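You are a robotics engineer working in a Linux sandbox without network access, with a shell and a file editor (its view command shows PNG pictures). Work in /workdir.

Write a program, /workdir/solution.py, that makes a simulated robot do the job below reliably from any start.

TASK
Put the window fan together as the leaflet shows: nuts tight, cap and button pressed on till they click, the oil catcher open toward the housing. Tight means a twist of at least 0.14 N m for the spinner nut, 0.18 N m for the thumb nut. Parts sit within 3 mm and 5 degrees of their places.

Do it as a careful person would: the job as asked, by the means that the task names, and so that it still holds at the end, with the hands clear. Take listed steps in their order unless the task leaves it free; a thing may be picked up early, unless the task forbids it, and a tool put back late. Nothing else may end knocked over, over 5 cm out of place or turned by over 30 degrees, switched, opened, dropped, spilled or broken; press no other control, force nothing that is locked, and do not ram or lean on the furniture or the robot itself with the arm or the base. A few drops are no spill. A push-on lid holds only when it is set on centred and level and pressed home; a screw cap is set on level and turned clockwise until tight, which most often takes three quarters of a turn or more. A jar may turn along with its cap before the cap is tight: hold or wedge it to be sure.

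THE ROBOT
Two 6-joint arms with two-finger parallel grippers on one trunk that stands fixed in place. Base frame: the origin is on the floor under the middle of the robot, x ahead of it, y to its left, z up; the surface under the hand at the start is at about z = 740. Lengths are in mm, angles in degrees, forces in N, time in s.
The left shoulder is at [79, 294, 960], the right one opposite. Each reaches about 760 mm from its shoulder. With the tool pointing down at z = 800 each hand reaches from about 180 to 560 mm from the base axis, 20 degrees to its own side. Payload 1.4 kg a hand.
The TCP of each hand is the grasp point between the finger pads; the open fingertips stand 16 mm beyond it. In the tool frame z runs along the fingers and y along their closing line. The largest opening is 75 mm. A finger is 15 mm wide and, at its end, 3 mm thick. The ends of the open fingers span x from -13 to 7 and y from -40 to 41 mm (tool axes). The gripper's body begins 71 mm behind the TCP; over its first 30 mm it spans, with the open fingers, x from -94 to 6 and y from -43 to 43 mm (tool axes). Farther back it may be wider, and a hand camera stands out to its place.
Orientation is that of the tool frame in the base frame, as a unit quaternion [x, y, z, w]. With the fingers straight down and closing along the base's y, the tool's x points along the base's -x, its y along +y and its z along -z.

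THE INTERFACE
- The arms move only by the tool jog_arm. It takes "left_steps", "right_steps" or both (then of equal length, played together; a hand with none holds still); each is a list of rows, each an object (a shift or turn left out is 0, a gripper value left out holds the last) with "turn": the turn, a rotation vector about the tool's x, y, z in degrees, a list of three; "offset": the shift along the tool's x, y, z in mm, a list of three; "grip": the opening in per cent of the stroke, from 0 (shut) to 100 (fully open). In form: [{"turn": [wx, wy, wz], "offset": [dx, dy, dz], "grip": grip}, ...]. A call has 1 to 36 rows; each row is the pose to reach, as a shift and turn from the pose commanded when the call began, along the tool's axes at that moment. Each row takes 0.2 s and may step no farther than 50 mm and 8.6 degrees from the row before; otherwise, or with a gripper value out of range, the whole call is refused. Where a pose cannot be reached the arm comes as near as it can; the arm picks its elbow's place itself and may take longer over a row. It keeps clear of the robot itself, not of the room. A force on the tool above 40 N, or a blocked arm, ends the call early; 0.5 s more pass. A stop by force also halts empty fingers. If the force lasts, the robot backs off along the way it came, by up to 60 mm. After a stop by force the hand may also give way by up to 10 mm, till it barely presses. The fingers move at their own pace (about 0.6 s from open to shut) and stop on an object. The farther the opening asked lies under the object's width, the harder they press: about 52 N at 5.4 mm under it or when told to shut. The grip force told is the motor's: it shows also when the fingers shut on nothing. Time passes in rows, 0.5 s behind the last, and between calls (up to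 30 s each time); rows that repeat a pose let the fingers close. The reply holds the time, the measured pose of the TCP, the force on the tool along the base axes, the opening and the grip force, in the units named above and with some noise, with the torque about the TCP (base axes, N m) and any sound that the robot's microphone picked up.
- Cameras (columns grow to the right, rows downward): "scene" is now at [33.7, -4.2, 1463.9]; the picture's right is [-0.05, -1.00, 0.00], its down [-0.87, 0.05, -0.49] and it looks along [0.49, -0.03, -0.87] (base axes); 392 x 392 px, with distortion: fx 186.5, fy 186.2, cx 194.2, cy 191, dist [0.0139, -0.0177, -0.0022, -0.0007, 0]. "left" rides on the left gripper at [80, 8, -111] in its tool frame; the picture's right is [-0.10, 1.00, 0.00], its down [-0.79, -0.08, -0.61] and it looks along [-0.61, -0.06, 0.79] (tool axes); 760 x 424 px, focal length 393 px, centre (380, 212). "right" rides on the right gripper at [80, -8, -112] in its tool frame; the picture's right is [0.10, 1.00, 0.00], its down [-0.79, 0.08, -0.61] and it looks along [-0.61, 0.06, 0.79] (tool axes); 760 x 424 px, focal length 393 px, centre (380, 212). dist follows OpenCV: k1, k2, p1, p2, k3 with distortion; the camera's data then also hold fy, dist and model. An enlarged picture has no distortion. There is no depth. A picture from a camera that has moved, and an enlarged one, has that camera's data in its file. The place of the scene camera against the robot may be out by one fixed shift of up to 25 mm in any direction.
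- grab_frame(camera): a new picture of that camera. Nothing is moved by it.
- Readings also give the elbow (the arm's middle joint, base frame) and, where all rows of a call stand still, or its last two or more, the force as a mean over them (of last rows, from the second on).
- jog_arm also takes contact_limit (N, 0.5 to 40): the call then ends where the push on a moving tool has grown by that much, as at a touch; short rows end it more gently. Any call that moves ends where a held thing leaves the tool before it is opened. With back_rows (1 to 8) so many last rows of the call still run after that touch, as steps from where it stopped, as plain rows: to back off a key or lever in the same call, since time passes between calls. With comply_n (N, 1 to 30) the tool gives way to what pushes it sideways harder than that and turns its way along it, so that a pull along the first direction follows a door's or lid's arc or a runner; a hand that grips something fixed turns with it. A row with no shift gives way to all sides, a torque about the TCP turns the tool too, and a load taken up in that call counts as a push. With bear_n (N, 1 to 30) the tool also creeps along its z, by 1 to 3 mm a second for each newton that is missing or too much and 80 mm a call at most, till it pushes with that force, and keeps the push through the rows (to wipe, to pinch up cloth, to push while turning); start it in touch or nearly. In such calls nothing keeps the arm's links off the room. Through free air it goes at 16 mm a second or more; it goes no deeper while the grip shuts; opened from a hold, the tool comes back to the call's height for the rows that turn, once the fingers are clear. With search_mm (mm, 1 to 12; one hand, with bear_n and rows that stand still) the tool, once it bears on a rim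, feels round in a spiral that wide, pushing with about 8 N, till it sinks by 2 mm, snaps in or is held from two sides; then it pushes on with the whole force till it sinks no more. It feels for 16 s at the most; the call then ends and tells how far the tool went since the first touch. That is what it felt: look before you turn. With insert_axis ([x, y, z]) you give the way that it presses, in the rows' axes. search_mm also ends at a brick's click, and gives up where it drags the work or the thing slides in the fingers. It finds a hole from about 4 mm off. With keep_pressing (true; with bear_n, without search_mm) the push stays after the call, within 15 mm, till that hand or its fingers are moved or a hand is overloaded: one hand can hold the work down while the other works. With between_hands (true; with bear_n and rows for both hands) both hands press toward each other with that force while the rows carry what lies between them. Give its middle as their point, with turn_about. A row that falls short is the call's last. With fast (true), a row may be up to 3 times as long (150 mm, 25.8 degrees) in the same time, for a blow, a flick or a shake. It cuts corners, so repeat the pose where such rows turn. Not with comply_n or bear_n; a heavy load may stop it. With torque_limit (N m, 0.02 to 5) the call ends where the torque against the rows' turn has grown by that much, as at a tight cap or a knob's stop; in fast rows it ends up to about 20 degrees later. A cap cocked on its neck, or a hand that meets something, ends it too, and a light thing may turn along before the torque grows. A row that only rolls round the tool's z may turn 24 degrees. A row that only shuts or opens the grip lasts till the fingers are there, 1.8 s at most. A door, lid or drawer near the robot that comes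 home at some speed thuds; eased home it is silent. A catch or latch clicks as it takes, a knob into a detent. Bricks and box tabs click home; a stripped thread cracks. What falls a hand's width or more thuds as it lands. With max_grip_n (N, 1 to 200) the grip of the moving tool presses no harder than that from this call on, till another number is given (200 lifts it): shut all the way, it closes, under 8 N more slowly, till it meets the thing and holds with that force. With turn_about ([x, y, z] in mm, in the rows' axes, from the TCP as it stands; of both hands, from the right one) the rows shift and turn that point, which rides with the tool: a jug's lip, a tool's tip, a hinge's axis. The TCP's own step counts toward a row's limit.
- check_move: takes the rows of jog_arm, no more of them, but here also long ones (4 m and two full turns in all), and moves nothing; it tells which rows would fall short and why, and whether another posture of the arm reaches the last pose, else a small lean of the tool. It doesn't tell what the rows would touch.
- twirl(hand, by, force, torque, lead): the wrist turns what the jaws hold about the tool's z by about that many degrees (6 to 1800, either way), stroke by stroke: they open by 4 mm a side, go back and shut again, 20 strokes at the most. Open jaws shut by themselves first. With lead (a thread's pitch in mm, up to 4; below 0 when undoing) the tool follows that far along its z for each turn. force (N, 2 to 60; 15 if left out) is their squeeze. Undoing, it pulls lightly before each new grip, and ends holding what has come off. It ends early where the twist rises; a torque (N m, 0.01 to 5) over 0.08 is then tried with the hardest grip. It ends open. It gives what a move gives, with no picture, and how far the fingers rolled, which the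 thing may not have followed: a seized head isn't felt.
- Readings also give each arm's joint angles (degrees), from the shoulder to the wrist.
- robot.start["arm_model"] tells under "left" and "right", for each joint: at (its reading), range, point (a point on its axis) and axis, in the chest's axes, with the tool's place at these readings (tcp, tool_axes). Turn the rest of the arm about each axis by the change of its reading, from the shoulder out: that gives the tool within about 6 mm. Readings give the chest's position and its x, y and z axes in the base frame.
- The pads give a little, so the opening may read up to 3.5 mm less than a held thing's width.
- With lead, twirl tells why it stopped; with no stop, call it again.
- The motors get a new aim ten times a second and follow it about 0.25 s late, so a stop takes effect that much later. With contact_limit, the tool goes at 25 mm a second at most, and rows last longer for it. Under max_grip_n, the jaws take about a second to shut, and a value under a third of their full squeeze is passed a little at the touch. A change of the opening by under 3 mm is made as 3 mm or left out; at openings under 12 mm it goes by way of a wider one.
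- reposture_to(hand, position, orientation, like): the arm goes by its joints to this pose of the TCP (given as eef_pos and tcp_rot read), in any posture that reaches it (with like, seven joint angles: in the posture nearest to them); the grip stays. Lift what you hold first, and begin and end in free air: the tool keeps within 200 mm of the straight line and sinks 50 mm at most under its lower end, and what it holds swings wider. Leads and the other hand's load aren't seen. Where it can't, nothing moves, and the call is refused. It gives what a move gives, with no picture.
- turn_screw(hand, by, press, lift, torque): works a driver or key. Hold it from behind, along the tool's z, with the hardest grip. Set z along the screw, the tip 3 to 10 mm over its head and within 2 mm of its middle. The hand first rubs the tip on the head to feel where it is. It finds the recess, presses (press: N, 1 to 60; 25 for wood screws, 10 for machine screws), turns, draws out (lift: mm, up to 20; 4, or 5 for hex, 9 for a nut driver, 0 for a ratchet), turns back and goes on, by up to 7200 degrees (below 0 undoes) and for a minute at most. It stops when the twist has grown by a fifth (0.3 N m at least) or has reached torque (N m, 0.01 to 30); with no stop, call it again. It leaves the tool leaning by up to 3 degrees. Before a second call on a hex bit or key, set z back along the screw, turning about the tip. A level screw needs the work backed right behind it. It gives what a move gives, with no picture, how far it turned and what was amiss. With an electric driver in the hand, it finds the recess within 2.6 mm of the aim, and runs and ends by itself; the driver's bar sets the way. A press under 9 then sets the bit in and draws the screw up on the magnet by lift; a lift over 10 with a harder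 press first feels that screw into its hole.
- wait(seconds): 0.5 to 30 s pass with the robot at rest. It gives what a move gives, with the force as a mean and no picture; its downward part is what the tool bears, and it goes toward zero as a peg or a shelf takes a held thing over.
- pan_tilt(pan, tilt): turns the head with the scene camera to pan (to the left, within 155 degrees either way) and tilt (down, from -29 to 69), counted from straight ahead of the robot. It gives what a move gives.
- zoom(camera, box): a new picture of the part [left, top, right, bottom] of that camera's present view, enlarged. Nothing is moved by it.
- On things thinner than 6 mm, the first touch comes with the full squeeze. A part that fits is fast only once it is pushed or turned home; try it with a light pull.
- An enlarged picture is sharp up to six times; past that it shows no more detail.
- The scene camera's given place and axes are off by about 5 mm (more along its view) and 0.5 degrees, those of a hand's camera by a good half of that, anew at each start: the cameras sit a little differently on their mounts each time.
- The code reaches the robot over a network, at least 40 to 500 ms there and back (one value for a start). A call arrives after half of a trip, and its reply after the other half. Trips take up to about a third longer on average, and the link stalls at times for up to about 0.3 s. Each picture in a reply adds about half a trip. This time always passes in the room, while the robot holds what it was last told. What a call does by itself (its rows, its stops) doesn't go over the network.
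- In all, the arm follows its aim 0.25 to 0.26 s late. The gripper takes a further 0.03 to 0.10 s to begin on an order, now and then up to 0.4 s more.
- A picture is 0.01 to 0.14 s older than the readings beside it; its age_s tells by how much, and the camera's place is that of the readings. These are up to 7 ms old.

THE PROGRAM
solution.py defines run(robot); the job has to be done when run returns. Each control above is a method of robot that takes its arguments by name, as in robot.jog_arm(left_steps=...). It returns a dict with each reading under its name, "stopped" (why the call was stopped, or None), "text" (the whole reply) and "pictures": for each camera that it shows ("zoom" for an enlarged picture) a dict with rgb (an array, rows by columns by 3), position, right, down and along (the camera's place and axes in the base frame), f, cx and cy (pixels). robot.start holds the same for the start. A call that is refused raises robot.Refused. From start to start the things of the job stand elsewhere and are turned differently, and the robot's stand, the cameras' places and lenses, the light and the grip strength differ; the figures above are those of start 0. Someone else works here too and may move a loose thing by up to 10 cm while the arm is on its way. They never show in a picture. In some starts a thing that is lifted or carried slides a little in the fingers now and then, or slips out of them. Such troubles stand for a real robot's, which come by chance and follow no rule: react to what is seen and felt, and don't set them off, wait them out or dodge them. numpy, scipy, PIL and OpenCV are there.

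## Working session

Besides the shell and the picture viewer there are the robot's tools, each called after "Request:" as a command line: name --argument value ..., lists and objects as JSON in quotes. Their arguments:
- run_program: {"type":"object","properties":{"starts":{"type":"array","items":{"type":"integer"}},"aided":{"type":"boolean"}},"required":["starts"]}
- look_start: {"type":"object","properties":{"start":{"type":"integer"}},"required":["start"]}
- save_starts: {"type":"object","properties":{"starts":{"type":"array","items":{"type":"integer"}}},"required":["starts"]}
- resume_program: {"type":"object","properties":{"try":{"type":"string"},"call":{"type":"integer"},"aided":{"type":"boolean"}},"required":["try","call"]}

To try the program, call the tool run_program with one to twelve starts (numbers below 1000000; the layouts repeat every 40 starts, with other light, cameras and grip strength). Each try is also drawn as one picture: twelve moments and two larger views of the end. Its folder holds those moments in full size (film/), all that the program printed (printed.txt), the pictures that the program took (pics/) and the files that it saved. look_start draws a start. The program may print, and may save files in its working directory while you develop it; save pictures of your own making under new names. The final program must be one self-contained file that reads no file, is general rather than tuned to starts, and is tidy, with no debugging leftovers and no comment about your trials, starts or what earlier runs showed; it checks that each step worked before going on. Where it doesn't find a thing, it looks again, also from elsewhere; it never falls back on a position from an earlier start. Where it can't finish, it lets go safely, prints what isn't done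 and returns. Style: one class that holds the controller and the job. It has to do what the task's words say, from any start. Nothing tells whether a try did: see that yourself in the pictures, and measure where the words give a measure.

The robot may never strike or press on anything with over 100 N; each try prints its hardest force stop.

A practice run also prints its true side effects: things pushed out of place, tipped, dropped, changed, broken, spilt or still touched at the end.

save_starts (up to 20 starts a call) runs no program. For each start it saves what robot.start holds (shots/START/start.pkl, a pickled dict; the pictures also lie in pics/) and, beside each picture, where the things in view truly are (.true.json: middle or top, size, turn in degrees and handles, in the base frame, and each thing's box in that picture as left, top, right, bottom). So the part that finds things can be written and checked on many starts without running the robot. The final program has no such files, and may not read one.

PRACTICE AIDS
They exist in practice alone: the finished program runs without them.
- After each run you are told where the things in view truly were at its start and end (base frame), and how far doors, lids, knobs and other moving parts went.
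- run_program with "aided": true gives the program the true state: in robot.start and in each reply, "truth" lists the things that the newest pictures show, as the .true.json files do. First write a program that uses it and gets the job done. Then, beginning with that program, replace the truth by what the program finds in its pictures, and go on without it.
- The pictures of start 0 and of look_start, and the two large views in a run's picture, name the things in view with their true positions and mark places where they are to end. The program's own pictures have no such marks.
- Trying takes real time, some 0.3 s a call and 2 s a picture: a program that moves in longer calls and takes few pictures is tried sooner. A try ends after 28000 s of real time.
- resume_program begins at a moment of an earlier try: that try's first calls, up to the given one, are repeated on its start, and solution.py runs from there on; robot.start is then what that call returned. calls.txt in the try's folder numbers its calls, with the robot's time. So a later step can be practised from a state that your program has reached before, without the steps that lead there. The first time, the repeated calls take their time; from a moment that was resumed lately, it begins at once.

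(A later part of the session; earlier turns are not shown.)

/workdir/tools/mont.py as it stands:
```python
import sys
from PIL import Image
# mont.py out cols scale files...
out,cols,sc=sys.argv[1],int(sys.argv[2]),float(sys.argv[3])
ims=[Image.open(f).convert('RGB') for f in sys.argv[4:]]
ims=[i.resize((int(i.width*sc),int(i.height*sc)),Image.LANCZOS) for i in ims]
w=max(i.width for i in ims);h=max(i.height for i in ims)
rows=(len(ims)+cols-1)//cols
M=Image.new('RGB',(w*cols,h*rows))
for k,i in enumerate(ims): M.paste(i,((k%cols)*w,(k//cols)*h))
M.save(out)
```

```bash
cd /workdir && cat tools/l.sh; tools/l.sh 025 106 956 1360 | cut -c1-200 | head -150
```

```text
#!/bin/bash
# l.sh run start from to [all]
awk -v a=$3 -v b=$4 '$1+0>=a && $1+0<=b' /workdir/runs/$1_start$2/dbg.txt | if [ -z "$5" ]; then grep -v '^[0-9]*\.'; else cat; fi | cut -c1-170
956  seat using 1.00 19 [0.3 -0.2 0.3 0. ] guard 0.94 442 [0.3 -0.9 -0.9 -0.2] part 0.92 [-1.8 -2. 3.2 -0.7 1. -0. ]
956  gap [-0.6 -0.3 0.7] 0.45 
956 DONE guard cap  t 1706.60
956 look right 3.01 [52. 56. 49. 59. -3. 1.]
960 inspect oil catcher 0.81 [406.2 162.1 765.4] tilt 88 dir -123 yaw 147.2
960 plan oil catcher 8.99 direct 8.99 pick 0.95 place 2.92 True
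960   way left [11. 0. 13.] -125 [-2. 58. 80. 64. 28. -51.] [-67. 42. 108. 20. -36. 112.]
965 inspect oil catcher 0.98 [407.4 163.5 764.4] tilt 88 dir -123 yaw 147.0
968  gripped 49.40 [0.3 -0.7 -0.9 0.1 -0.1 0.1]
970 held oil catcher 0.95 [1.55 -0.17 -2.11 -1.55 7.31 -0.02] 49.40
971 watch 0.86 [454.3 -77.3 804.5] tilt 0 dir 165 yaw -83.0
977  seat using 0.85 203 [2. 1.4 0.3 0.2] guard 0.95 139 [2. 1.9 -0.5 -0. ] part 0.95 [0. -0. -0.1 0.4 0.1 -0.1]
980  seat using 0.87 201 [-0.4 -0.3 -0.2 0.2] guard 0.93 148 [0.1 0.2 -0.3 -0.2] part 0.95 [-0.1 -0.1 0. 0.8 -0.1 0.1]
986   lower 20.38 23.82 [-0. -23.8 -1.1 -0.1 0.3 0.1] 
987   lower 15.38 21.73 [0.3 -21.7 -0.9 -0.1 0.3 0.1] 
988   lower 10.38 21.01 [0.3 -21. -0.3 0.1 0.3 0.2] 
990   jiggle 20.76 [-0.9 -20.7 1.5 0.3 -0.1 0. ] 
992   jiggle 20.82 [-0.5 -20.7 1.6 0.4 0.1 0.1] 
994   jiggle 21.51 [-0.1 -21.4 1.6 0.3 0.1 0.1] 
998  seat using 0.82 182 [0.5 0.1 0.7 -0.1] guard 0.95 150 [0.6 0.4 0.1 -0.3] part 0.94 [0.2 0.1 -0. -0.5 0.2 -0. ]
1001   lower 21.96 23.91 [0.2 -23.9 0.2 -0.1 -0.1 -0.1] 
1002   lower 16.96 20.15 [1. -20.1 0.7 0.1 -0.2 -0.4] 
1003   lower 4.96 19.61 [0.5 -19.4 3.6 1.1 -0.6 -0.4] 
1005   jiggle 20.14 [0.9 -19.9 3.4 1. -0.4 -0.3] 
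1007   jiggle 19.85 [-0.5 -19.7 2.8 0.9 -0.4 0. ] 
1009   jiggle 20.02 [-0.6 -19.8 3.1 1. -0.3 0. ] 
1011   jiggle 20.33 [-0.7 -20.1 3.1 1. -0.3 0.1] 
1013   jiggle 20.00 [0.9 -19.9 2.3 0.7 0.3 0. ] 
1015   jiggle 19.75 [0.6 -19.6 2.2 0.7 0.1 -0.1] 
1019  seat using 0.89 173 [0.3 -0.1 0.6 -0.1] guard 0.94 155 [0.6 0.3 0.1 -0.4] part 0.95 [0.2 0.3 -0. -1.5 0.1 -0.1]
1023   lower 22.25 23.34 [0.9 -23.3 0.6 0. -0. -0.2] 
1024   lower 17.25 20.62 [1.5 -20.6 0.8 0.1 -0. -0.4] 
1025   lower 5.25 20.16 [0.6 -19.9 3.3 1.2 -0.4 -0.2] 
1027   jiggle 20.85 [1.5 -20.7 2.8 0.9 -0.4 -0.1] 
1029   jiggle 20.41 [0.1 -20.3 2.2 0.8 -0.3 0.3] 
1031   jiggle 20.29 [0.9 -20.1 2.3 0.8 -0.2 0.1] 
1033   jiggle 20.60 [-0.1 -20.4 2.8 1. -0.3 0.4] 
1035   jiggle 20.72 [0.6 -20.6 2.4 0.8 0. 0.4] 
1037   jiggle 21.07 [1.6 -20.9 2.4 0.8 -0.1 0.1] 
1040  seat using 0.94 166 [0.4 -0.1 0.5 0.1] guard 0.94 153 [0.5 0.2 -0.1 -0.2] part 0.94 [-0.1 0.2 0. -0.8 -0.2 0. ]
1043   lower 23.76 26.25 [2.9 -26.2 0.1 0.1 -0. -0.5] 
1044   lower 18.76 22.04 [2.6 -22. 0.1 0.1 -0. -0.4] 
1045   lower 13.76 21.83 [2.5 -21.8 0.1 0.1 -0.1 -0.4] 
1047   jiggle 21.99 [3.2 -21.9 0.6 0.3 -0.1 -0.5] 
1050  seat using 0.82 171 [0.2 -0.2 0.4 -0. ] guard 0.94 140 [0.2 -0. -0.2 -0.2] part 0.95 [0.1 -0.2 -0. 1.1 0.2 0.1]
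1052   lower 22.91 27.25 [1.6 -27.2 0.9 0.1 -0. -0.4] 
1053   lower 17.91 23.78 [0.5 -23.8 0.6 0.1 -0. -0.3] 
1054   lower 12.91 20.75 [0.3 -20.7 0.9 0.1 -0. -0.1] 
1055   lower 0.91 20.01 [-0. -19.8 4. 1.3 -0.3 -0.1] 
1057   jiggle 21.50 [0.5 -21.3 3.9 1.2 -0.4 -0.1] 
1059   jiggle 20.69 [-0.7 -20.5 3.3 1. -0.1 0.3] 
1060   lower 4.00 20.55 [0.2 -20.3 3.6 1.1 -0.1 -0. ] 
1062   jiggle 21.00 [0.1 -20.8 3.2 0.9 -0.3 -0.1] 
1064   jiggle 21.04 [0.2 -20.9 3.3 1. -0.1 -0.1] 
1066   jiggle 20.58 [-0.5 -20.4 2.9 0.8 -0.1 -0.2] 
1068   jiggle 21.70 [-6. -21.5 3.6 1.3 0. 1.4] 
1071  seat using 0.91 198 [0.4 -0.3 0.7 0. ] guard 0.94 153 [0.6 0. -0. -0.2] part 0.92 [-0. -0.2 0. 1. 0.1 0. ]
1074   lower 20.76 23.54 [-0.3 -23.6 0.1 -0.1 -0.1 -0.3] 
1075   lower 15.76 20.36 [0.9 -20.4 0.6 0. -0.2 -0.7] 
1076   lower 3.76 18.96 [2.7 -18.8 3.4 1. -0.5 -1.2] 
1077   lower -1.80 18.84 [2. -18.6 4.6 1.5 -0.7 -1.2] 
1079   jiggle 20.21 [1.5 -19.9 4.9 1.5 -0.7 -0.8] 
1081   jiggle 19.91 [0.3 -19.6 4.4 1.4 -0.6 -0.4] 
1083   jiggle 19.87 [0.7 -19.7 3.7 1.1 -0.5 -0.4] 
1085   jiggle 20.11 [0.1 -19.9 3.7 1.2 -0.4 -0.3] 
1087   jiggle 20.40 [0.4 -20.2 2.6 0.9 -0.3 -0.3] 
1089   jiggle 20.21 [1.5 -20.1 1.9 0.6 0. -0.6] 
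1093  seat using 0.80 181 [1.4 0.7 0.4 0.1] guard 0.94 148 [1.5 1. 0. -0.1] part 0.94 [0. 0. -0. -0.2 -0.1 -0. ]
1099   lower 22.37 24.98 [0.4 -25. -1. -0.1 0.1 -0.1] 
1100   lower 17.37 20.55 [-0.3 -20.6 -1.2 -0.2 0.1 0.2] 
1101   lower 5.37 19.51 [-0.7 -19.5 -0.1 0.2 -0.2 0.1] 
1102   lower -1.80 19.43 [0.1 -19.2 0.2 1.2 -0.3 0.3] 
1104   jiggle 20.05 [0.6 -19.8 0.2 1.1 -0.3 0.2] 
1106   jiggle 20.02 [0.8 -19.8 -0.2 1. -0.2 0.1] 
1108   jiggle 19.84 [0.9 -19.7 -0.9 0.7 -0.1 0.1] 
1110   jiggle 20.38 [1.4 -20.3 -1.1 0.6 -0.1 0.1] 
1112   jiggle 19.82 [1.5 -19.7 -1.4 0.5 -0. -0.1] 
1113   lower 2.88 19.47 [1.3 -19.3 -0.7 0.9 -0.1 -0.3] 
1115   jiggle 20.12 [0.6 -20. -1.5 0.6 -0. 0.1] 
1119  seat using 0.82 197 [0.9 0.2 0.7 0.1] guard 0.95 157 [1. 0.4 -0.2 -0.1] part 0.91 [-0.1 0.4 -0. -1.6 -0.2 -0.2]
1122   lower 23.35 22.49 [0.9 -22.5 -0.4 0.2 -0.2 -0.4] 
1123   lower 18.35 21.76 [2.6 -21.6 0.9 0.6 -0.4 -0.8] 
1124   lower 13.35 21.24 [2.9 -21.1 2.2 1.1 -0.4 -0.9] 
1126   jiggle 21.38 [1.7 -21.2 2.1 1.1 -0.3 -0.5] 
1128   jiggle 21.21 [1.9 -21. 2.1 1.1 -0.3 -0.6] 
1130   jiggle 21.47 [1.6 -21.3 2.8 1.2 -0.2 -0.5] 
1132   jiggle 22.05 [-3.9 -21.7 3.5 1.6 -0.5 0.9] 
1132 TROUBLE it doesn't go on
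1143 plan oil catcher 8.84 direct 12.33 pick 1.49 place 2.92 False
1143   way left [-11. 0. 13.] -85 [-13. 43. 99. 44. 0. -68.] [-24. 33. 115. 31. 2. 68.]
1146 inspect oil catcher 0.77 [406.9 163.5 764.5] tilt 90 dir -125 yaw 145.3
1146 plan oil catcher 10.48 direct 10.48 pick 1.38 place 2.92 True
1146   way left [11. 0. 13.] -125 [-2. 57. 83. 61. 28. -48.] [-67. 42. 108. 20. -36. 112.]
1148 inspect oil catcher 0.98 [405.4 163.1 764. ] tilt 90 dir -123 yaw 147.0
1151  gripped 50.20 [0.1 -0.2 -1. 0.2 0. -0.1]
1153 held oil catcher 0.93 [1.38 -0.55 -3.02 -1.62 7.47 -0.22] 50.20
1154 watch 0.87 [454.8 -77.4 804.5] tilt 0 dir 164 yaw -82.9
1160  seat using 0.81 200 [1.7 1.1 0.8 0.2] guard 0.96 118 [1.5 0.6 0.4 0.4] part 0.95 [0.1 0.5 -0. -2. 0.1 0.1]
1164  seat using 0.93 199 [0.7 0.3 0.4 -0.3] guard 0.94 149 [0.2 0.3 -0.3 -0.2] part 0.96 [-0. 0.2 -0. -0.5 -0. 0. ]
1170   lower 22.65 24.06 [-1.1 -24. -0.1 0.1 -0.1 0.2] 
1171   lower 17.65 21.04 [0.1 -21. 0.5 0.3 -0.1 -0.2] 
1172   lower 12.65 20.52 [0.8 -20.4 2.1 0.8 -0.4 -0.5] 
1174   jiggle 21.10 [-0.1 -21. 2.3 0.8 -0.4 -0.2] 
1176   jiggle 20.86 [-0.6 -20.7 2.2 0.8 -0.3 0. ] 
1178   jiggle 21.49 [0. -21.3 2.3 0.8 0. 0.2] 
1180   jiggle 21.86 [0.2 -21.7 2.3 0.7 0. 0.2] 
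1184  seat using 0.95 201 [0.2 -0.5 0.4 -0.1] guard 0.93 149 [0.3 -0.1 0. -0.4] part 0.96 [0. 0.1 -0. -0.3 0.1 -0.1]
1188   lower 21.43 22.73 [-0.3 -22.7 -0.1 0.1 0.1 0.1] 
1189   lower 16.43 21.57 [1.4 -21.5 0.3 0.2 0.2 -0.3] 
1190   lower 11.43 20.95 [1.4 -20.8 1.7 0.7 0.2 -0.2] 
1192   jiggle 21.47 [1.9 -21.3 2. 0.8 -0.2 -0.4] 
1194   jiggle 21.33 [1. -21.2 1.9 0.8 -0.3 -0.2] 
1196   jiggle 21.42 [0.2 -21.2 2.4 0.9 -0.2 0.1] 
1198   jiggle 21.31 [0.2 -21.1 2.6 1. -0.2 0. ] 
1200   jiggle 21.75 [2.3 -21.6 3.1 1. -0.1 -0.3] 
1204  seat using 0.92 172 [-0.2 -0.5 0.5 0.1] guard 0.95 144 [0.2 -0.2 0.4 -0.2] part 0.96 [0. 0. -0. 0.1 -0.1 -0. ]
1209   lower 21.91 21.93 [-0.6 -21.9 -0.7 -0. 0.1 0.2] 
1210   lower 16.91 21.27 [1.3 -21.2 0.5 0.3 0.1 -0.2] 
1211   lower 11.91 20.85 [1.7 -20.7 1.7 0.9 0. -0.3] 
1213   jiggle 21.10 [1.8 -20.9 1.7 0.9 -0.3 -0.5] 
1215   jiggle 21.25 [1.5 -21.1 1.8 0.9 -0.2 -0.3] 
1217   jiggle 21.10 [0.4 -20.9 1.6 0.9 -0.1 0.1] 
1219   jiggle 21.52 [-0.9 -21.3 1.8 1.1 -0.1 0.4] 
1223  seat using 0.92 171 [0.6 -0.2 0.6 0.1] guard 0.93 150 [0.8 0.2 0.2 -0.1] part 0.96 [-0. -0. 0. 0.2 -0. 0.1]
1229   lower 20.32 21.98 [-0.2 -22. -0.6 -0.1 -0. 0. ] 
1230   lower 15.32 21.35 [1.7 -21.3 0.7 0.5 -0. -0.4] 
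1232   jiggle 21.75 [1. -21.7 0.6 0.4 -0.1 -0.1] 
1234   jiggle 21.56 [0.7 -21.4 1.9 0.5 -0.3 -0.2] 
1236   jiggle 21.45 [1.1 -21.3 2.7 0.9 -0.2 -0.3] 
1238   jiggle 21.92 [0.3 -21.8 2.6 0.8 -0.2 0.1] 
1243  seat using 0.83 179 [0.3 -0.4 0.4 0.1] guard 0.96 146 [0.4 -0.1 -0.3 -0.2] part 0.96 [0. -0.1 -0. 0.3 0. -0. ]
1249   lower 22.75 22.90 [-2.5 -22.9 0. -0.1 -0.2 0.2] 
1250   lower 17.75 21.52 [-1.6 -21.5 0.5 0. -0.2 -0.1] 
1251   lower 12.75 21.08 [-0.1 -21. 2.5 0.7 -0.3 -0.3] 
1253   jiggle 21.51 [-1.4 -21.4 2.5 0.8 -0.3 0. ] 
1258  seat using 0.91 169 [0.1 -0.4 0.4 0.1] guard 0.94 147 [0.5 0.1 0.3 -0.3] part 0.96 [-0. -0.1 0. 0.3 -0.1 -0. ]
1260   lower 22.56 26.56 [1. -26.6 -0.1 -0. -0.1 -0.4] 
1261   lower 17.56 21.63 [2. -21.6 0.4 0.1 -0.1 -0.7] 
1262   lower 12.56 20.90 [3.6 -20.8 1.6 0.4 -0.2 -1. ] 
1264   jiggle 21.49 [2.3 -21.3 1.8 0.8 -0.2 -0.7] 
1266   jiggle 21.38 [1.6 -21.2 0.7 0.7 0. -0.3] 
1268   jiggle 21.80 [2.6 -21.6 0.7 0.8 0.3 -0.4] 
1271  seat using 0.85 173 [0.1 -0.5 -0.1 0.2] guard 0.96 146 [0.3 -0.2 -0.4 -0.1] part 0.96 [-0.1 -0. 0.1 0.2 -0.2 0.1]
1277   lower 21.95 22.90 [-0.8 -23. -1.4 -0.4 0.1 0.2] 
1278   lower 16.95 21.36 [-0.6 -21.4 -1.3 -0.4 -0. 0.2] 
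1279   lower 11.95 21.16 [-0.6 -21.2 -1.3 -0.4 -0. 0.2] 
1281   jiggle 21.52 [0.9 -21.6 -0.9 -0.3 0. -0.2] 
1283   jiggle 21.06 [0.7 -21.1 -0.8 -0.3 -0.1 -0.3] 
1285   jiggle 20.82 [0.6 -20.9 -0.9 -0.3 -0.1 -0.3] 
1287   jiggle 20.99 [-0.3 -21. -0.9 -0.2 -0. -0. ] 
```

```bash
cd /workdir && cat src/i_job.py
```

```text
    # ------------------------------------------------------------ the job

    def get_ready(self):
        """Finds everything, calibrates the arms and draws the housing within reach."""
        if not self.boards:
            pan, tilt = next(self.head_turns)
            self.call("pan_tilt", pan=pan, tilt=tilt)
            picture = self.call("grab_frame", camera="scene")["pictures"]["scene"]
            self.scene = guess(None, given_pose(picture), (0.01, 0.01, 15, 0.6, 0.6, 0.01))
            self.park()
            for arm in self.arms:
                self.calibrate_mount(arm)
        self.survey()
        for arm in self.arms:
            self.calibrate_arm(arm, 5)
        self.draw_housing()
        for arm in self.arms[::-1]:
            self.calibrate_arm(arm, 8)
        return True

    def advance(self, part):
        """Takes a part one step nearer to being fitted; tells whether it is."""
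        if self.fan_lost:
            self.survey()
            self.fan_lost = False
            if not self.parts[0].placed:
                self.draw_housing()
        if not part.placed:
            if part.pose is None:
                self.search(part)
            if self.bring_in_reach(part):
                return False
            plan = self.pick(part)
            arm, self.clicks = plan.arm, 0
            if not plan.seated:
                self.put_down(arm, plan.end)
                return False
            self.watch_housing()
            self.set_on(arm, plan.end)
            self.check_seat(arm, part, part.engage if part.fastening else SEATED)
            part.placed = True
        if part.fastening and not (part.fastening == "click" and self.clicks):
            self.check_seat(self.press_home(part) if part.fastening == "click" else self.screw_home(part), part, SEATED)
        part.pose = self.housing.pose @ part.seat
        return True

    def back_off(self):
        """Notes where the trouble came, puts back what a hand still holds and frees both hands."""
        for arm in self.arms:
            arm.mishaps.append(arm.tool)
            part = arm.held
            with contextlib.suppress(RuntimeError):
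                if part and self.holds(arm):
                    carried = arm.tool[2, 3] > arm.taken_at[2, 3] + 5
                    self.move(arm, shift(z=20 + part.engage * carried) @ arm.tool, pace=5)
                    self.put_down(arm, arm.taken_at)
            if arm.held:
                arm.held = None
                self.forget(part)
            with contextlib.suppress(RuntimeError):
                if arm.tool[2, 3] < TABLE + 170:
                    self.grip(arm, arm.opening + 9)
                    self.move(arm, shift(z=50) @ arm.tool)

    def persist(self, step, *arguments):
        """Repeats a step till it tells that it is done, backing off after each trouble."""
        troubles = ["it takes too many moves"]
        for arm in self.arms:
            arm.mishaps.clear()
        for _ in range(2 * ATTEMPTS):
            try:
                if step(*arguments):
                    return
            except Exception as trouble:
                troubles.append(str(trouble))
                D("TROUBLE", trouble if type(trouble) is RuntimeError else _tb.format_exc())  #D
                self.back_off()
                if len(troubles) > ATTEMPTS:
                    break
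        raise RuntimeError(troubles[-1])

    def assemble(self):
        try:
            self.persist(self.get_ready)
            with contextlib.suppress(RuntimeError):
                self.persist(self.make_room)
            for part in self.parts:
                self.persist(self.advance, part)
                part.done = True
                D("DONE", part.name, TRUEZ(part), "t", G.t)  #D
            print("The fan is put together.")
        except RuntimeError as trouble:
            left = ", ".join(part.name for part in self.parts if not part.done)
            print(f"Not done: {left}. With the first of these, {trouble}.")
        try:
            self.persist(self.put_boards_back)
        except RuntimeError as trouble:
            print(f"Not done: pushing a board back to its place; {trouble}.")
        for arm in self.arms * 2:
            with contextlib.suppress(RuntimeError):
                self.park(arm)


def run(robot):
    FanAssembly(robot).assemble()
```

```bash
cd /workdir && tools/l.sh 025 106 1288 1410 | cut -c1-200 | head -70; ls runs/025_start106 | head -5; ls runs/025_start106/*.jpg | sed -n '1,400p' | awk -F/ '{print $3}' | awk -F_ '{n=substr($1,2)+0; if(n>=956) printf "%s ",$0}'
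```

```text
1289   jiggle 21.55 [-0.2 -21.5 0. 0.1 -0.1 -0.1] 
1294  seat using 0.92 168 [0.9 -0.1 0.6 0.3] guard 0.94 155 [1. 0. -0. 0.] part 0.96 [0.1 0.3 0. -1.2 0.1 -0.2]
1299   lower 21.80 22.73 [-0.5 -22.7 -0. 0.3 0.1 0.2] 
1300   lower 16.80 21.91 [2.9 -21.8 1.3 0.7 0.2 -0.8] 
1302   jiggle 21.88 [2.3 -21.7 2.2 1. -0.1 -0.7] 
1302 TROUBLE it doesn't go on
1313 plan oil catcher 8.43 direct 12.66 pick 1.12 place 2.92 False
1313   way left [-11. 0. 13.] -85 [-14. 40. 102. 41. -1. -68.] [-24. 33. 115. 31. 2. 68.]
1316 inspect oil catcher 0.83 [405.4 161. 764.9] tilt 89 dir -121 yaw 148.7
1319  gripped 49.20 [0.6 0.4 1.1 -0. 0. 0.1]
1321 held oil catcher 0.72 [0.33 0.06 -0. 1.99 0.94 0.6 ] 49.20
1327 plan oil catcher 6.53 direct 6.53 pick 1.05 place 2.92 True
1327   way right [-11. 0. 13.] 125 [51. 67. 51. 36. -24. -28.] [46. 27. 121. 7. 19. 36.]
1334 inspect oil catcher 0.90 [377. 179. 764.8] tilt 91 dir 91 yaw 0.9
1337  gripped 49.40 [-1.1 -0.7 0.2 0.2 -0.3 -0.1]
1339 held oil catcher 0.98 [-0.82 0.04 -0.34 1.21 -2.02 -0.03] 49.40
1340 watch 0.42 [454.8 -77.4 804.5] tilt 0 dir 164 yaw -82.9
1344  seat using 0.79 316 [-1.3 2.6 -0.2 0.4] guard 0.82 452 [0.9 1.7 -1.2 0.5] part 0.98 [-0.2 -0.1 0. 0.4 0.5 0.1]
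1348  seat using 0.80 300 [0.7 1.1 0.1 -0.1] guard 0.81 423 [2. -0.1 -0.6 0.3] part 0.98 [-0. 0. -0. -0.3 0.3 -0.1]
1350   lower 22.97 22.62 [0.6 -22.6 0.6 0.1 0.2 -0. ] 
1351   lower 17.97 18.44 [1. -18.4 0.3 0.1 0.3 -0. ] 
1352   lower 5.97 6.25 [0.9 -6.2 0.6 0.1 0.4 0. ] 
1353   lower -1.80 0.12 [0.8 -0.1 1. -0.1 0.5 -0.1] 
1358  seat using 0.79 310 [0.9 1.2 -0.6 -0.3] guard 0.85 356 [-0.6 0.5 -1.7 0.4] part 0.89 [0.5 0.7 0.2 0.6 0. 1.3]
1358  gap [1.1 -0.3 0.8] 1.21 
1358 DONE oil catcher  t 2464.80
1358 plan speed button 4.37 direct 4.37 pick 1.22 place 2.89 True
1358   way right [0. 0. 9.] 0 [-13. 49. 87. 49. -2. -80.] [38. 31. 111. 42. -2. -96.]
1361 inspect speed button 0.94 [ 451.8 -449.9 761.2] tilt 0 dir 85 yaw -0.0
1364  gripped 23.50 [1. 1.5 0.9 -0.3 0.1 0. ]
1366 held speed button 0.95 [-0.15 0.1 0.32 0.2 0.31 -0.15] 23.50
1367 watch 0.89 [455.1 -77.7 804.5] tilt 0 dir 163 yaw -82.7
1371  seat using 0.88 114 [1.3 0.1 -0.2 -0.3] guard 0.90 124 [1.3 -0.4 -0.7 -0.4] part 0.75 [1.2 -0. 0. -0.4 -4. 0.2]
1374  seat using 0.90 95 [1.5 0.3 0.1 -0. ] guard 0.93 117 [1.2 0.2 -1. -0.1] part 0.75 [0. -0. 0. -0. 0.1 0. ]
1380   lower 7.29 10.76 [-1.7 0.9 10.8 0.3 0.1 -0. ] 
1381   lower 5 10.49 [-1.1 0.8 10.5 0.3 -0. -0.1] 
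1383   jiggle 10.47 [0.4 -0. 10.5 0. -0.5 -0.5] 
1385   jiggle 9.97 [-0.6 0.4 10. 0. -0.4 -0.5] 
1387   jiggle 10.09 [-0.6 0.4 10.1 0. -0.5 -0.5] 
1391  seat using 0.89 101 [0.9 0.6 0.3 -0. ] guard 0.91 124 [0.6 0.5 -1. -0.2] part 0.75 [0. 0. 0. 0. 0.1 -0. ]
1397   lower 8.86 9.56 [0.1 0.8 9.6 -0. -0. 0. ] 
1398   lower 5 5.85 [0.2 0.4 5.8 -0. 0.1 0.1] 
1399   press 8 [-0.4 1. 5.4 -0.2 -0. -0.2] [0.8, 0.1, 8.2]
1400 TEXT ['heard: snap']
1400   press 16 [-0.5 1.2 7.2 -0.3 -0. -0.3] [-1.0, -0.5, 19.2]
1400   on -1.39 1.41 
1405  seat using 0.91 104 [0.5 0.2 0.5 -0.1] guard 0.93 121 [0.2 0.1 -1.3 -0.1] part 0.81 [-0.4 0.2 0.3 -0. -0.2 0. ]
1405  gap [0.1 0.3 -0.1] 0.43 
1405 DONE speed button  t 2538.60
1408 END           
calls.txt
dbg.txt
film
film.png
log.pkl
o0956_seat0.jpg o0956_seat1.jpg o0960_inspect.jpg o0965_inspect.jpg o0970_held.jpg o0971_flat.jpg o0977_seat0.jpg o0977_seat1.jpg o0980_seat0.jpg o0980_seat1.jpg o0998_seat0.jpg o0998_seat1.jpg o1019_seat0.jpg o1019_seat1.jpg o1040_seat0.jpg o1040_seat1.jpg o1050_seat0.jpg o1050_seat1.jpg o1071_seat0.jpg o1071_seat1.jpg o1093_seat0.jpg o1093_seat1.jpg o1119_seat0.jpg o1119_seat1.jpg o1146_inspect.jpg o1148_inspect.jpg o1153_held.jpg o1154_flat.jpg o1160_seat0.jpg o1160_seat1.jpg o1164_seat0.jpg o1164_seat1.jpg o1184_seat0.jpg o1184_seat1.jpg o1204_seat0.jpg o1204_seat1.jpg o1223_seat0.jpg o1223_seat1.jpg o1243_seat0.jpg o1243_seat1.jpg o1258_seat0.jpg o1258_seat1.jpg o1271_seat0.jpg o1271_seat1.jpg o1294_seat0.jpg o1294_seat1.jpg o1316_inspect.jpg o1321_held.jpg o1334_inspect.jpg o1339_held.jpg o1340_flat.jpg o1344_seat0.jpg o1344_seat1.jpg o1348_seat0.jpg o1348_seat1.jpg o1358_seat0.jpg o1358_seat1.jpg o1361_inspect.jpg o1366_held.jpg o1367_flat.jpg o1371_seat0.jpg o1371_seat1.jpg o1374_seat0.jpg o1374_seat1.jpg o1391_seat0.jpg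 o1391_seat1.jpg o1405_seat0.jpg o1405_seat1.jpg o1408_end.jpg 
```

```bash
cd /workdir && cat src/h_work.py
```

```text
    # ------------------------------------------------------------ bringing things within reach

    def shove(self, arm, way, length, force):
        """Moves the tool against a drag, which it takes to be `force` at first; gives how far it got."""
        start, done, load = self.tool_at(arm, arm.planned), 0.0, push(force * way)
        with contextlib.suppress(RuntimeError):
            for _ in range(int(length / 10) + 6):
                self.move(arm, pose(way * min(done + 20, length)) @ start, load, 5)
                done = way @ (carry(arm.tool, PAD_POINT) - carry(start, PAD_POINT))
                D("  shove", done, load[:3], arm.links - arm.planned, G.r[arm.hand + "_contact_force"], level=2)  #D
                if done > length - 3:
                    break
                lags = self.strains(arm, arm.links)[:, :2] / FRICTION_LAG[:, None]
                load[:2] += 0.8 * np.linalg.lstsq(lags, (arm.planned - arm.links) / FRICTION_LAG, rcond=None)[0]
                load[:2] *= 20 / max(20, np.linalg.norm(load[:2]))
        self.move(arm, pose(way * done) @ start)
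        return done

    def easiest(self, tools, move, opening):
        """Of some tool poses that are to be shifted by `move`: the cost, the arm and the pose of the easiest."""
        ends = pose(move + 30 * unit(move)) @ tools
        costs = np.array([self.awkwardness(arm, tools, opening, self.obstacles(), 40)
                          + 0.3 * self.awkwardness(arm, ends, opening, self.fixtures, 40) for arm in self.arms])
        arm, tool = np.unravel_index(costs.argmin(), costs.shape)
        return costs.min(), self.arms[arm], tools[tool]

    def draw_housing(self):
        """Draws the housing to where all its seats are in reach, by its shaft or the near wall of its bore."""
        for _ in range(5):
            middle = self.housing.pose[:3, 3]
            move = np.array([410 + 60 * self.housing.pose[0, 1], self.fixtures[1].pose[1, 3], middle[2]]) - middle
            if np.abs(move / (14, 30, 1)).max() < 1:
                return
            way = unit(move)
            leans = np.array([tool_down(*angles) for angles in grid(range(-30, 31, 10), range(0, 55, 5))])
            hooks = np.concatenate([pose(middle + way * out + 40 * UP) @ leans for out in (35, 45, 55)])
            hooks = hooks[clearance(hooks, gripper_balls(SHUT), [self.housing]) > 3]
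            pinches = pose(middle + 66 * UP) @ leans
            for length, holds in itertools.product(np.linalg.norm(move) * np.array([1, 0.7, 0.4]),
                                                   (hooks, pinches) if way[0] < -0.8 and len(hooks) else (pinches,)):
                cost, arm, hold = self.easiest(holds, way * length, 22)
                if np.isfinite(cost):
                    break
            require(np.isfinite(cost), "the housing is out of reach")
            slack = free_run(hold, way, self.housing)
            D("hook", arm.hand, cost, self.reach(arm, hold)[0].round(), slack, length)  #D
            self.go_alone(arm, shift(z=40) @ hold, 22)
            require(self.sees_housing(arm), "the housing isn't where it was")
            self.move(arm, hold)
            self.grip(arm, SHUT)
            self.move(arm, pose(way * slack) @ hold, pace=4)
            moved = pose(way * self.shove(arm, way, length, 8.0))
            self.set_housing(moved @ self.housing.pose)
            self.move(arm, moved @ hold)
            self.grip(arm, 22)
            self.move(arm, shift(z=50) @ moved @ hold)
            self.park()
            self.watch_housing(40)
            self.survey()

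    def push_board(self, board, badness):
        """Pushes a board by its edge with the shut fingers, in the way that leaves it in the least bad pose."""
        rim = np.array([(*point[:2], 8, 0) for point, _, length, _ in board_pushes() if length == 20])
        tips = np.array([tool_down(yaw, tilt) @ pose(-PAD_POINT)
                         for yaw, tilt in grid(range(-120, 121, 15), range(0, 50, 10))])
        for point, way, length, move in sorted(board_pushes(), key=lambda p: badness(board.pose @ p[3]) + 0.05 * p[2]):
            out = board.pose[:3, np.abs(point[:2] / BOARD_HALF).argmax()]
            point, way = carry(board.pose, point), board.pose[:3, :3] @ way
            if clearance((board.pose @ move)[None], rim, [self.housing, *self.fixtures]) > 4:
                tools = pose(point - 22 * way + 9.5 * UP) @ tips[np.abs(tips[:, :3, 1] @ out) > 0.85]
                cost, arm, tool = self.easiest(tools, way * length, SHUT)
                if cost < 8:
                    break
        else:
            raise RuntimeError("the board can't be pushed")
        D("push", arm.hand, point, way, length, cost, self.reach(arm, tool)[0].round(), to_six(move)[[0, 1, 5]])  #D
        self.go_alone(arm, shift(z=30) @ tool, SHUT)
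        self.settle(arm, tool, 4, 1.5)
        self.move(arm, pose(way * free_run(tool, way, board)) @ tool, pace=4)
        done = self.shove(arm, way, length, 2.0)
        board.pose = between(board.pose, board.pose @ move, done / length)
        self.move(arm, pose(way * done + 3 * UP) @ tool)
        self.move(arm, shift(z=40) @ arm.tool)
        self.park()
        board.pose = self.seek_flat(board, 175, 45)[1].pose
        D("board", to_six(inverse(board.home) @ board.pose)[[0, 1, 5]])  #D

    @staticmethod
    def astray(board, T):
        """How far a board is out of place, as a share of what is allowed."""
        move = to_six(inverse(board.home) @ T)
        return max(np.linalg.norm(move[:2]) / 50, abs(move[5]) / 30)

    def bring_in_reach(self, part):
        """Pushes a board nearer if a part lies too far out on it; tells whether it did."""
        base = min(map(arm_base, SIDE), key=lambda base: np.linalg.norm(base - part.pose[:3, 3]))
        distance = np.linalg.norm((part.pose[:3, 3] - base)[:2])
        for board in self.boards:
            place = carry(inverse(board.pose), part.pose[:3, 3])
            on_it = (np.abs(place[:2]) < BOARD_HALF + 10).all()
            if on_it and distance > 620 and self.station(part, part.pose).cost.min() > 5.5:
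                inward = unit((base - part.pose[:3, 3]) * (1, 1, 0))
                steps = (step for step in range(10, 70, 10)
                         if self.station(part, pose(step * inward) @ part.pose).cost.min() < 4.6)
                wanted = distance - next(steps, 60)
                self.push_board(board, lambda T: max(np.linalg.norm((carry(T, place) - base)[:2]), wanted)
                                + 8 * self.astray(board, T) ** 4)
                self.survey()
                return True
        return False

    def make_room(self):
        """Takes a small part that lies close by the housing to a free spot; tells whether none did."""
        for part in self.parts[1:]:
            if part.pose is not None and not part.band:
                above = shift(*carry(part.pose, part.middle)[:2], TABLE + 45)
                if clearance(above[None], np.zeros((1, 4)), [self.housing], 45) < min(part.radius + 25, 44):
                    plan = self.pick(part)
                    self.put_down(plan.arm, plan.end)
                    return False
        return True

    def put_boards_back(self):
        """Pushes a board back that is too far from its place; tells whether none was."""
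        for board in self.boards:
            if self.astray(board, board.pose) > 0.88:
                self.push_board(board, lambda T: max(self.astray(board, T), 0.5))
                return False
        return True

    # ------------------------------------------------------------ handling

    def approach(self, part):
        """Brings a hand over a part and looks, till what it sees suits its plan; gives that plan."""
        for play in (8, 10, 14, 18):
            if not part.sure and (part.turns == SQUARE or part.doubts or self.station(part, part.pose).cost.min() > 7):
                self.inspect(self.look_at(part, (190, 260, 340)), part)
            plan = self.plan(part)
            arm, tool = plan.arm, part.pose @ plan.grasp
            self.go_alone(arm, pose(HOVER * way_off(tool)) @ tool, part.width + 14)
            self.trim(arm)
            self.inspect(arm, part)
            change = to_six(inverse(tool) @ part.pose @ plan.grasp)
            room = clearance((part.pose @ plan.grasp)[None], gripper_balls(part.width + 12), self.obstacles(part))
            if np.linalg.norm(change[:3]) < 15 and np.linalg.norm(change[3:]) < play and room > -1.5 and part.sure:
                return plan
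        raise RuntimeError("it isn't clear how it lies")

    def pick(self, part):
        """Takes a part up; gives the plan for carrying it."""
        plan = self.approach(part)
        arm, tool = plan.arm, part.pose @ plan.grasp
        self.settle(arm, pose(16 * way_off(tool)) @ tool, 2.5, 6)
        self.settle(arm, tool, 2.2, 1.8)
        self.grip(arm, 0)
        D(" gripped", arm.opening, to_six(inverse(tool) @ arm.tool).round(1))  #D
        arm.held, arm.taken_at, arm.grasp = part, tool, inverse(arm.tool) @ part.pose
        arm.grasp[1, 3] -= carry(arm.grasp @ plan.grasp, PAD_POINT)[1]
        require(self.holds(arm), "the fingers missed it")
        for force in (0, 2, 4):
            self.move(arm, shift(z=25) @ tool, push(force * UP), 5)
            if self.height(arm, tool) < 10:
                D("  LIFT", force, self.height(arm, tool))  #D
                self.jiggle(arm, 1.5)
            if self.height(arm, tool) >= 10:
                require(self.holds(arm), "it slipped out of the fingers")
                self.measure_grasp(arm)
                return plan
        raise RuntimeError("it doesn't come up")

    @staticmethod
    def holds(arm):
        return max(arm.held.width - 5, 0.6) < arm.opening < arm.held.width + 3

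    def let_go(self, arm, rise=35):
        """Opens the fingers a little and draws them off upward."""
        part, tool = arm.held, arm.tool
        arm.lead, arm.bias = np.zeros((2, 6))
        arm.planned = arm.links
        self.follow(arm, [arm.links])
        arm.held = None
        self.grip(arm, part.width + 9)
        self.move(arm, pose(rise * way_off(tool)) @ tool, pace=6)

    def put_down(self, arm, tool):
        self.travel(arm, shift(z=20) @ tool)
        self.move(arm, shift(z=-3) @ tool, pace=4)
        self.let_go(arm)

    @staticmethod
    def height(arm, goal):
        return (carry(arm.tool, PAD_POINT) - carry(goal, PAD_POINT))[2]

    @staticmethod
    def aside(arm, goal):
        """How far the held part is beside where the tool's goal would have it."""
        return np.linalg.norm((arm.held.pose - goal @ arm.grasp)[:2, 3])

    def jiggle(self, arm, force):
        """Tugs what the tool holds to and fro, one way after another."""
        aim, strains = arm.planned + arm.bias + arm.strain, self.strains(arm, arm.links)
        twist = 0.07 * force * (arm.held.turns != ROUND)
        tugs = [push(force * turn(z=a)[:3, 0], twist * way)
                for a, way in zip((0, 180, 300, 120, 240, 60), (1, -1, -1, 1, 1, -1))]
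        self.drive(arm, [aim + strains @ tug for tug in (*tugs, NO_LOAD) for _ in range(2)])

    def lower(self, arm, goal, floor):
        """Lowers a held part to `floor` mm over its seat, jiggling where it catches; tells whether it got there."""
        mouth, clicks, jiggles = arm.held.engage, self.clicks, 0
        aim = height = self.height(arm, goal)
        while height > floor and self.clicks == clicks:
            aim = max(aim - (5 if height > mouth - 3 else 12), min(floor - 3, aim - 2))
            self.move(arm, shift(z=aim) @ goal, pace=3)
            before, height = height, self.height(arm, goal)
            D("  lower", aim, height, to_six(inverse(goal @ arm.grasp) @ arm.held.pose).round(1), TRUEZ(arm.held))  #D
            while height > max(floor, aim + (5 if height < mouth + 1.5 else 9), before - 1):
                near_enough = height < max(floor + 3.5, mouth / 4 if jiggles > 3 else 0)
                if jiggles and near_enough and not arm.held.fastening:
                    return True
                patience = 6 if height < mouth - 2.5 else 3 if self.aside(arm, goal) < 2 else 1
                if jiggles >= patience or not self.holds(arm):
                    return False
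                aim = height - 5.5
                self.move(arm, shift(z=aim) @ goal)
                self.jiggle(arm, JIGGLES[jiggles])
                before, height, jiggles = height, self.height(arm, goal), jiggles + 1
                D("  jiggle", height, to_six(inverse(goal @ arm.grasp) @ arm.held.pose).round(1), TRUEZ(arm.held))  #D
        return not arm.held.fastening or self.fasten_lightly(arm, goal)

    def fasten_lightly(self, arm, goal):
        """Presses a held cap on its pin or sets a held nut on its thread; tells whether it is on, not beside."""
        if self.aside(arm, goal) < 3.7 and arm.held.fastening == "click":
            self.press(arm, (8, 16))
        elif self.aside(arm, goal) < 3.7:
            self.move(arm, goal, pace=3)
            self.jiggle(arm, 1.2)
        D("  on", self.height(arm, goal), self.aside(arm, goal), TRUEZ(arm.held))  #D
        return self.clicks or self.aside(arm, goal) < 3.7

    def aim_at_seat(self, arm, goal):
        """Looks at the held part and the fan; gives the tool's pose for the part at home."""
        part = arm.held
        require(self.holds(arm), "it slipped out of the fingers")
        held, seat = self.sight_fan(arm, part, self.held_guesses(arm))
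        self.fan_lost = seat is None
        require(not self.fan_lost, "the fan isn't where it was")
        if held.match > 0.55:
            part.pose, arm.grasp = held.pose, inverse(arm.tool) @ held.pose
        else:
            require(self.measure_grasp(arm), "it has shifted in the fingers")
        if part.turns == EARED and not held.hides_fan: self.seat_from_above(part)  #D
        if part.band and held.hides_fan:
            seat = self.seat_from_above(part)
        return like(part, seat, goal @ arm.grasp) @ inverse(arm.grasp)

    def set_on(self, arm, tool):
        """Sets the held part on its seat or, if it is to be fastened, as far on as it goes freely."""
        part = arm.held
        mouth = {EARED: np.c_[STUDS, (37, 37)], SQUARE: part.body, ROUND: np.zeros((1, 3))}[part.turns]
        goal = like(part, self.housing.pose @ part.seat, tool @ arm.grasp) @ inverse(arm.grasp)
        off_the_wall = -12 * (part.turns == SQUARE) * (goal @ arm.grasp)[:3, 2]
        self.travel(arm, pose(off_the_wall + (part.engage + 20) * UP) @ goal)
        self.trim(arm)
        goal = self.aim_at_seat(arm, goal)
        for offset in carry(turn(z=heading(goal[:3, 1])), AIMS):
            self.settle(arm, shift(z=part.engage + 9) @ goal, 2.5, 5, carry(arm.grasp, mouth))
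            goal = pose(offset) @ self.aim_at_seat(arm, goal)
            self.settle(arm, shift(z=part.engage + 3) @ goal, 1.0, 2.5, carry(arm.grasp, mouth))
            room = clearance(shifts(on_axis(*range(8))) @ goal, gripper_balls(part.width), self.obstacles(part))
            if self.lower(arm, goal, part.engage - 3 if part.fastening else 1.2 + np.argmax(room > 0)):
                self.let_go(arm, 25)
                return
        raise RuntimeError("it doesn't go on")

    def sight_seated(self, arm, part):
        """Looks at a part on the fan; gives how high it sits over its seat (infinite if off it), and that seat."""
        home = like(part, self.housing.pose @ part.seat, part.pose)
        found, seat = self.sight_fan(arm, part, [guess(part.shape, T, (2, 2, 4, 2, 2, 2), pose(carry(T, part.middle)))
                                                 for T in (part.pose, *(shifts(on_axis(0, 3, 6)) @ home))])
        if seat is None or found.match < 0.5:
            return np.inf, None
        off = carry(found.pose, part.middle) - carry(seat, part.middle)
        if part.turns == ROUND and not part.band:
            sight = unit(found.pose[:3, 3] - (arm.tool @ true_mount(arm.hand, arm.errors))[:3, 3])
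            off -= sight * (off[:2] @ sight[:2]) / (sight[:2] @ sight[:2] + 0.2)
        turned = np.linalg.norm(to_six(inverse(like(part, seat, found.pose)) @ found.pose)[3:])
        D(" gap", off.round(1), turned, TRUEZ(part))  #D
        if np.linalg.norm(off[:2]) > 4 or turned > 9:
            return np.inf, seat
        part.pose = shift(z=off[2]) @ home
        return off[2], seat

    def check_seat(self, arm, part, allowed):
        """Sees that a part sits within `allowed` mm over its seat, if need be from elsewhere; gives gap and seat."""
        looks = [shift(z=10) @ about(part.pose[:3, 3], turn(z=swerve)) @ arm.tool for swerve in (35, -35)]
        sights = [self.sight_seated(arm, part)]
        for look, cost in zip(looks, self.awkwardness(arm, np.array(looks), arm.opening, self.obstacles(), 0)):
            if sights[-1][0] >= allowed and np.isfinite(cost):
                self.travel(arm, look)
                sights.append(self.sight_seated(arm, part))
        if all(seat is None for _, seat in sights):
            sights.append(self.sight_seated(self.look_at(part, (170, 220, 280)), part))
            if sights[-1][1] is None:
                part.placed, self.fan_lost = False, True
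                self.forget(part)
        require(sights[-1][0] < allowed, "it doesn't sit on its seat")
        return sights[-1]

    # ------------------------------------------------------------ fastening

    def press(self, arm, forces):
        """Bears down where the tool stands, ever harder, till something clicks."""
        tool = arm.tool
        for force in forces:
            if not self.clicks:
                links = self.links_for(arm, shift(z=self.height(arm, tool) - 2) @ tool)
                self.follow(arm, [links] * 4, push(-force * UP))
                D("  press", force, to_six(inverse(tool) @ arm.tool).round(1), G.r[arm.hand + "_contact_force"])  #D

    def press_home(self, part):
        """Presses on a part with the shut fingers till it clicks."""
        top = carry(part.pose, 2 * part.middle)
        tools = np.array([pose(top + 8 * UP) @ tool_down(yaw, tilt) @ shift(-1, 0, -16)
                          for yaw, tilt in grid(range(-180, 180, 20), range(0, 35, 5))])
        cost, arm, tool = self.easiest(tools, -UP, SHUT)
        require(np.isfinite(cost), "no hand can press it")
        self.go_alone(arm, shift(z=15) @ tool, SHUT)
        self.settle(arm, tool, 1.5, 4)
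        self.move(arm, shift(z=-12) @ tool, pace=3)
        self.press(arm, (12, 18, 23, 27, 31))
        self.move(arm, shift(z=-8) @ tool)
        self.move(arm, shift(z=15) @ tool)
        self.grip(arm, part.width + 14)
        require(self.clicks, "it doesn't click")
        return arm

    def twist(self, arm, axis):
        """The clockwise torque on a nut: the lesser of what the wrist tells and of what the joints' trailing shows."""
        rates = self.links_for(arm, about(axis, turn(z=-1)) @ arm.tool) - self.links_for(arm, arm.tool)
        return min((arm.planned - arm.links) / SERVO_GIVE @ rates, arm.twist)

    def screw_home(self, part):
        """Spins a nut down with a light grip, stroke by stroke, and tightens it with a firm one."""
        arm, stroke = self.stroke_for(part)
        axis, middle, turned = (self.housing.pose @ part.seat)[:3, 3], len(stroke) // 2 - 1, 0
        D("stroke", arm.hand, len(stroke), angle(stroke[0][:3, 2], -UP))  #D
        above = shift(z=28) @ stroke[middle]
        self.go_alone(arm, above, part.width + 12)
        gap, seat = self.check_seat(arm, part, part.engage)
        if not np.allclose(arm.planned, self.links_for(arm, above)):
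            self.go_alone(arm, above, part.width + 12)
        stroke, axis, gap, at = pose(seat[:3, 3] - axis) @ stroke, seat[:3, 3], np.clip(gap, 0, 7), middle
        for _ in range(1 + 400 // len(stroke)):
            rise = shift(z=max(gap - turned / 320, 0))
            self.regrip(arm, part, rise @ stroke[at::-1], 15)
            at, snug, arm.bias, arm.strain = 0, False, np.zeros(6), self.strains(arm, arm.links) @ BEARING
            for batch in np.array_split(range(1, len(stroke)), 1 + len(stroke) // 13):
                path = [self.links_for(arm, rise @ stroke[k]) for k in batch]
                free = self.follow(arm, path, BEARING, fast=True, torque_limit=0.2)
                at = np.argmin([angle(T[:3, 0], arm.tool[:3, 0]) for T in stroke])
                D("  spin", turned + 10 * at, free, self.twist(arm, axis), G.r[arm.hand + "_wrist_torque"][2], self.height(arm, stroke[at]), TRUEZ(part), level=2)  #D
                snug = not free or self.twist(arm, axis) > 0.17
                if snug:
                    break
            turned += 10 * at
            if snug:
                self.regrip(arm, part, rise @ stroke[np.linspace(at, middle, abs(at - middle) + 1, dtype=int)], 200)
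                start, at = arm.tool, middle + 2
                for degrees in range(2, 22, 2):
                    self.move(arm, about(axis, turn(z=-degrees)) @ start)
                    D("  tighten", degrees, self.twist(arm, axis), G.r[arm.hand + "_wrist_torque"][2], TRUEZ(part))  #D
                    if degrees > 4 and self.twist(arm, axis) > part.fastening + TIGHTER:
                        arm.held, arm.grasp = part, inverse(arm.tool) @ self.housing.pose @ part.seat
                        self.let_go(arm, 25)
                        return arm
        raise RuntimeError("it doesn't get tight")

    def regrip(self, arm, part, tools, squeeze):
        """Lets go of a nut, goes round it by some poses and takes it again."""
        arm.strain = np.zeros(6)
        self.grip(arm, part.width + 10)
        if abs(self.height(arm, tools[0])) > 3:
            self.move(arm, tools[0])
        self.follow(arm, [self.links_for(arm, T) for T in tools], fast=True)
        self.trim(arm)
        self.settle(arm, tools[-1], 3.5, 3)
        self.grip(arm, 0, squeeze)
        require(abs(arm.opening - part.width) < 4, "the fingers missed it")
```

```bash
cd /workdir && d=runs/025_start106; python3 tools/mont.py tmp/m.png 2 1 $d/o0970_held.jpg $d/o1164_seat0.jpg $d/o1164_seat1.jpg $d/o1348_seat1.jpg; python3 -c "
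from PIL import Image; print(Image.open('/workdir/tmp/m.png').size)"
```

```text
(1520, 848)
```

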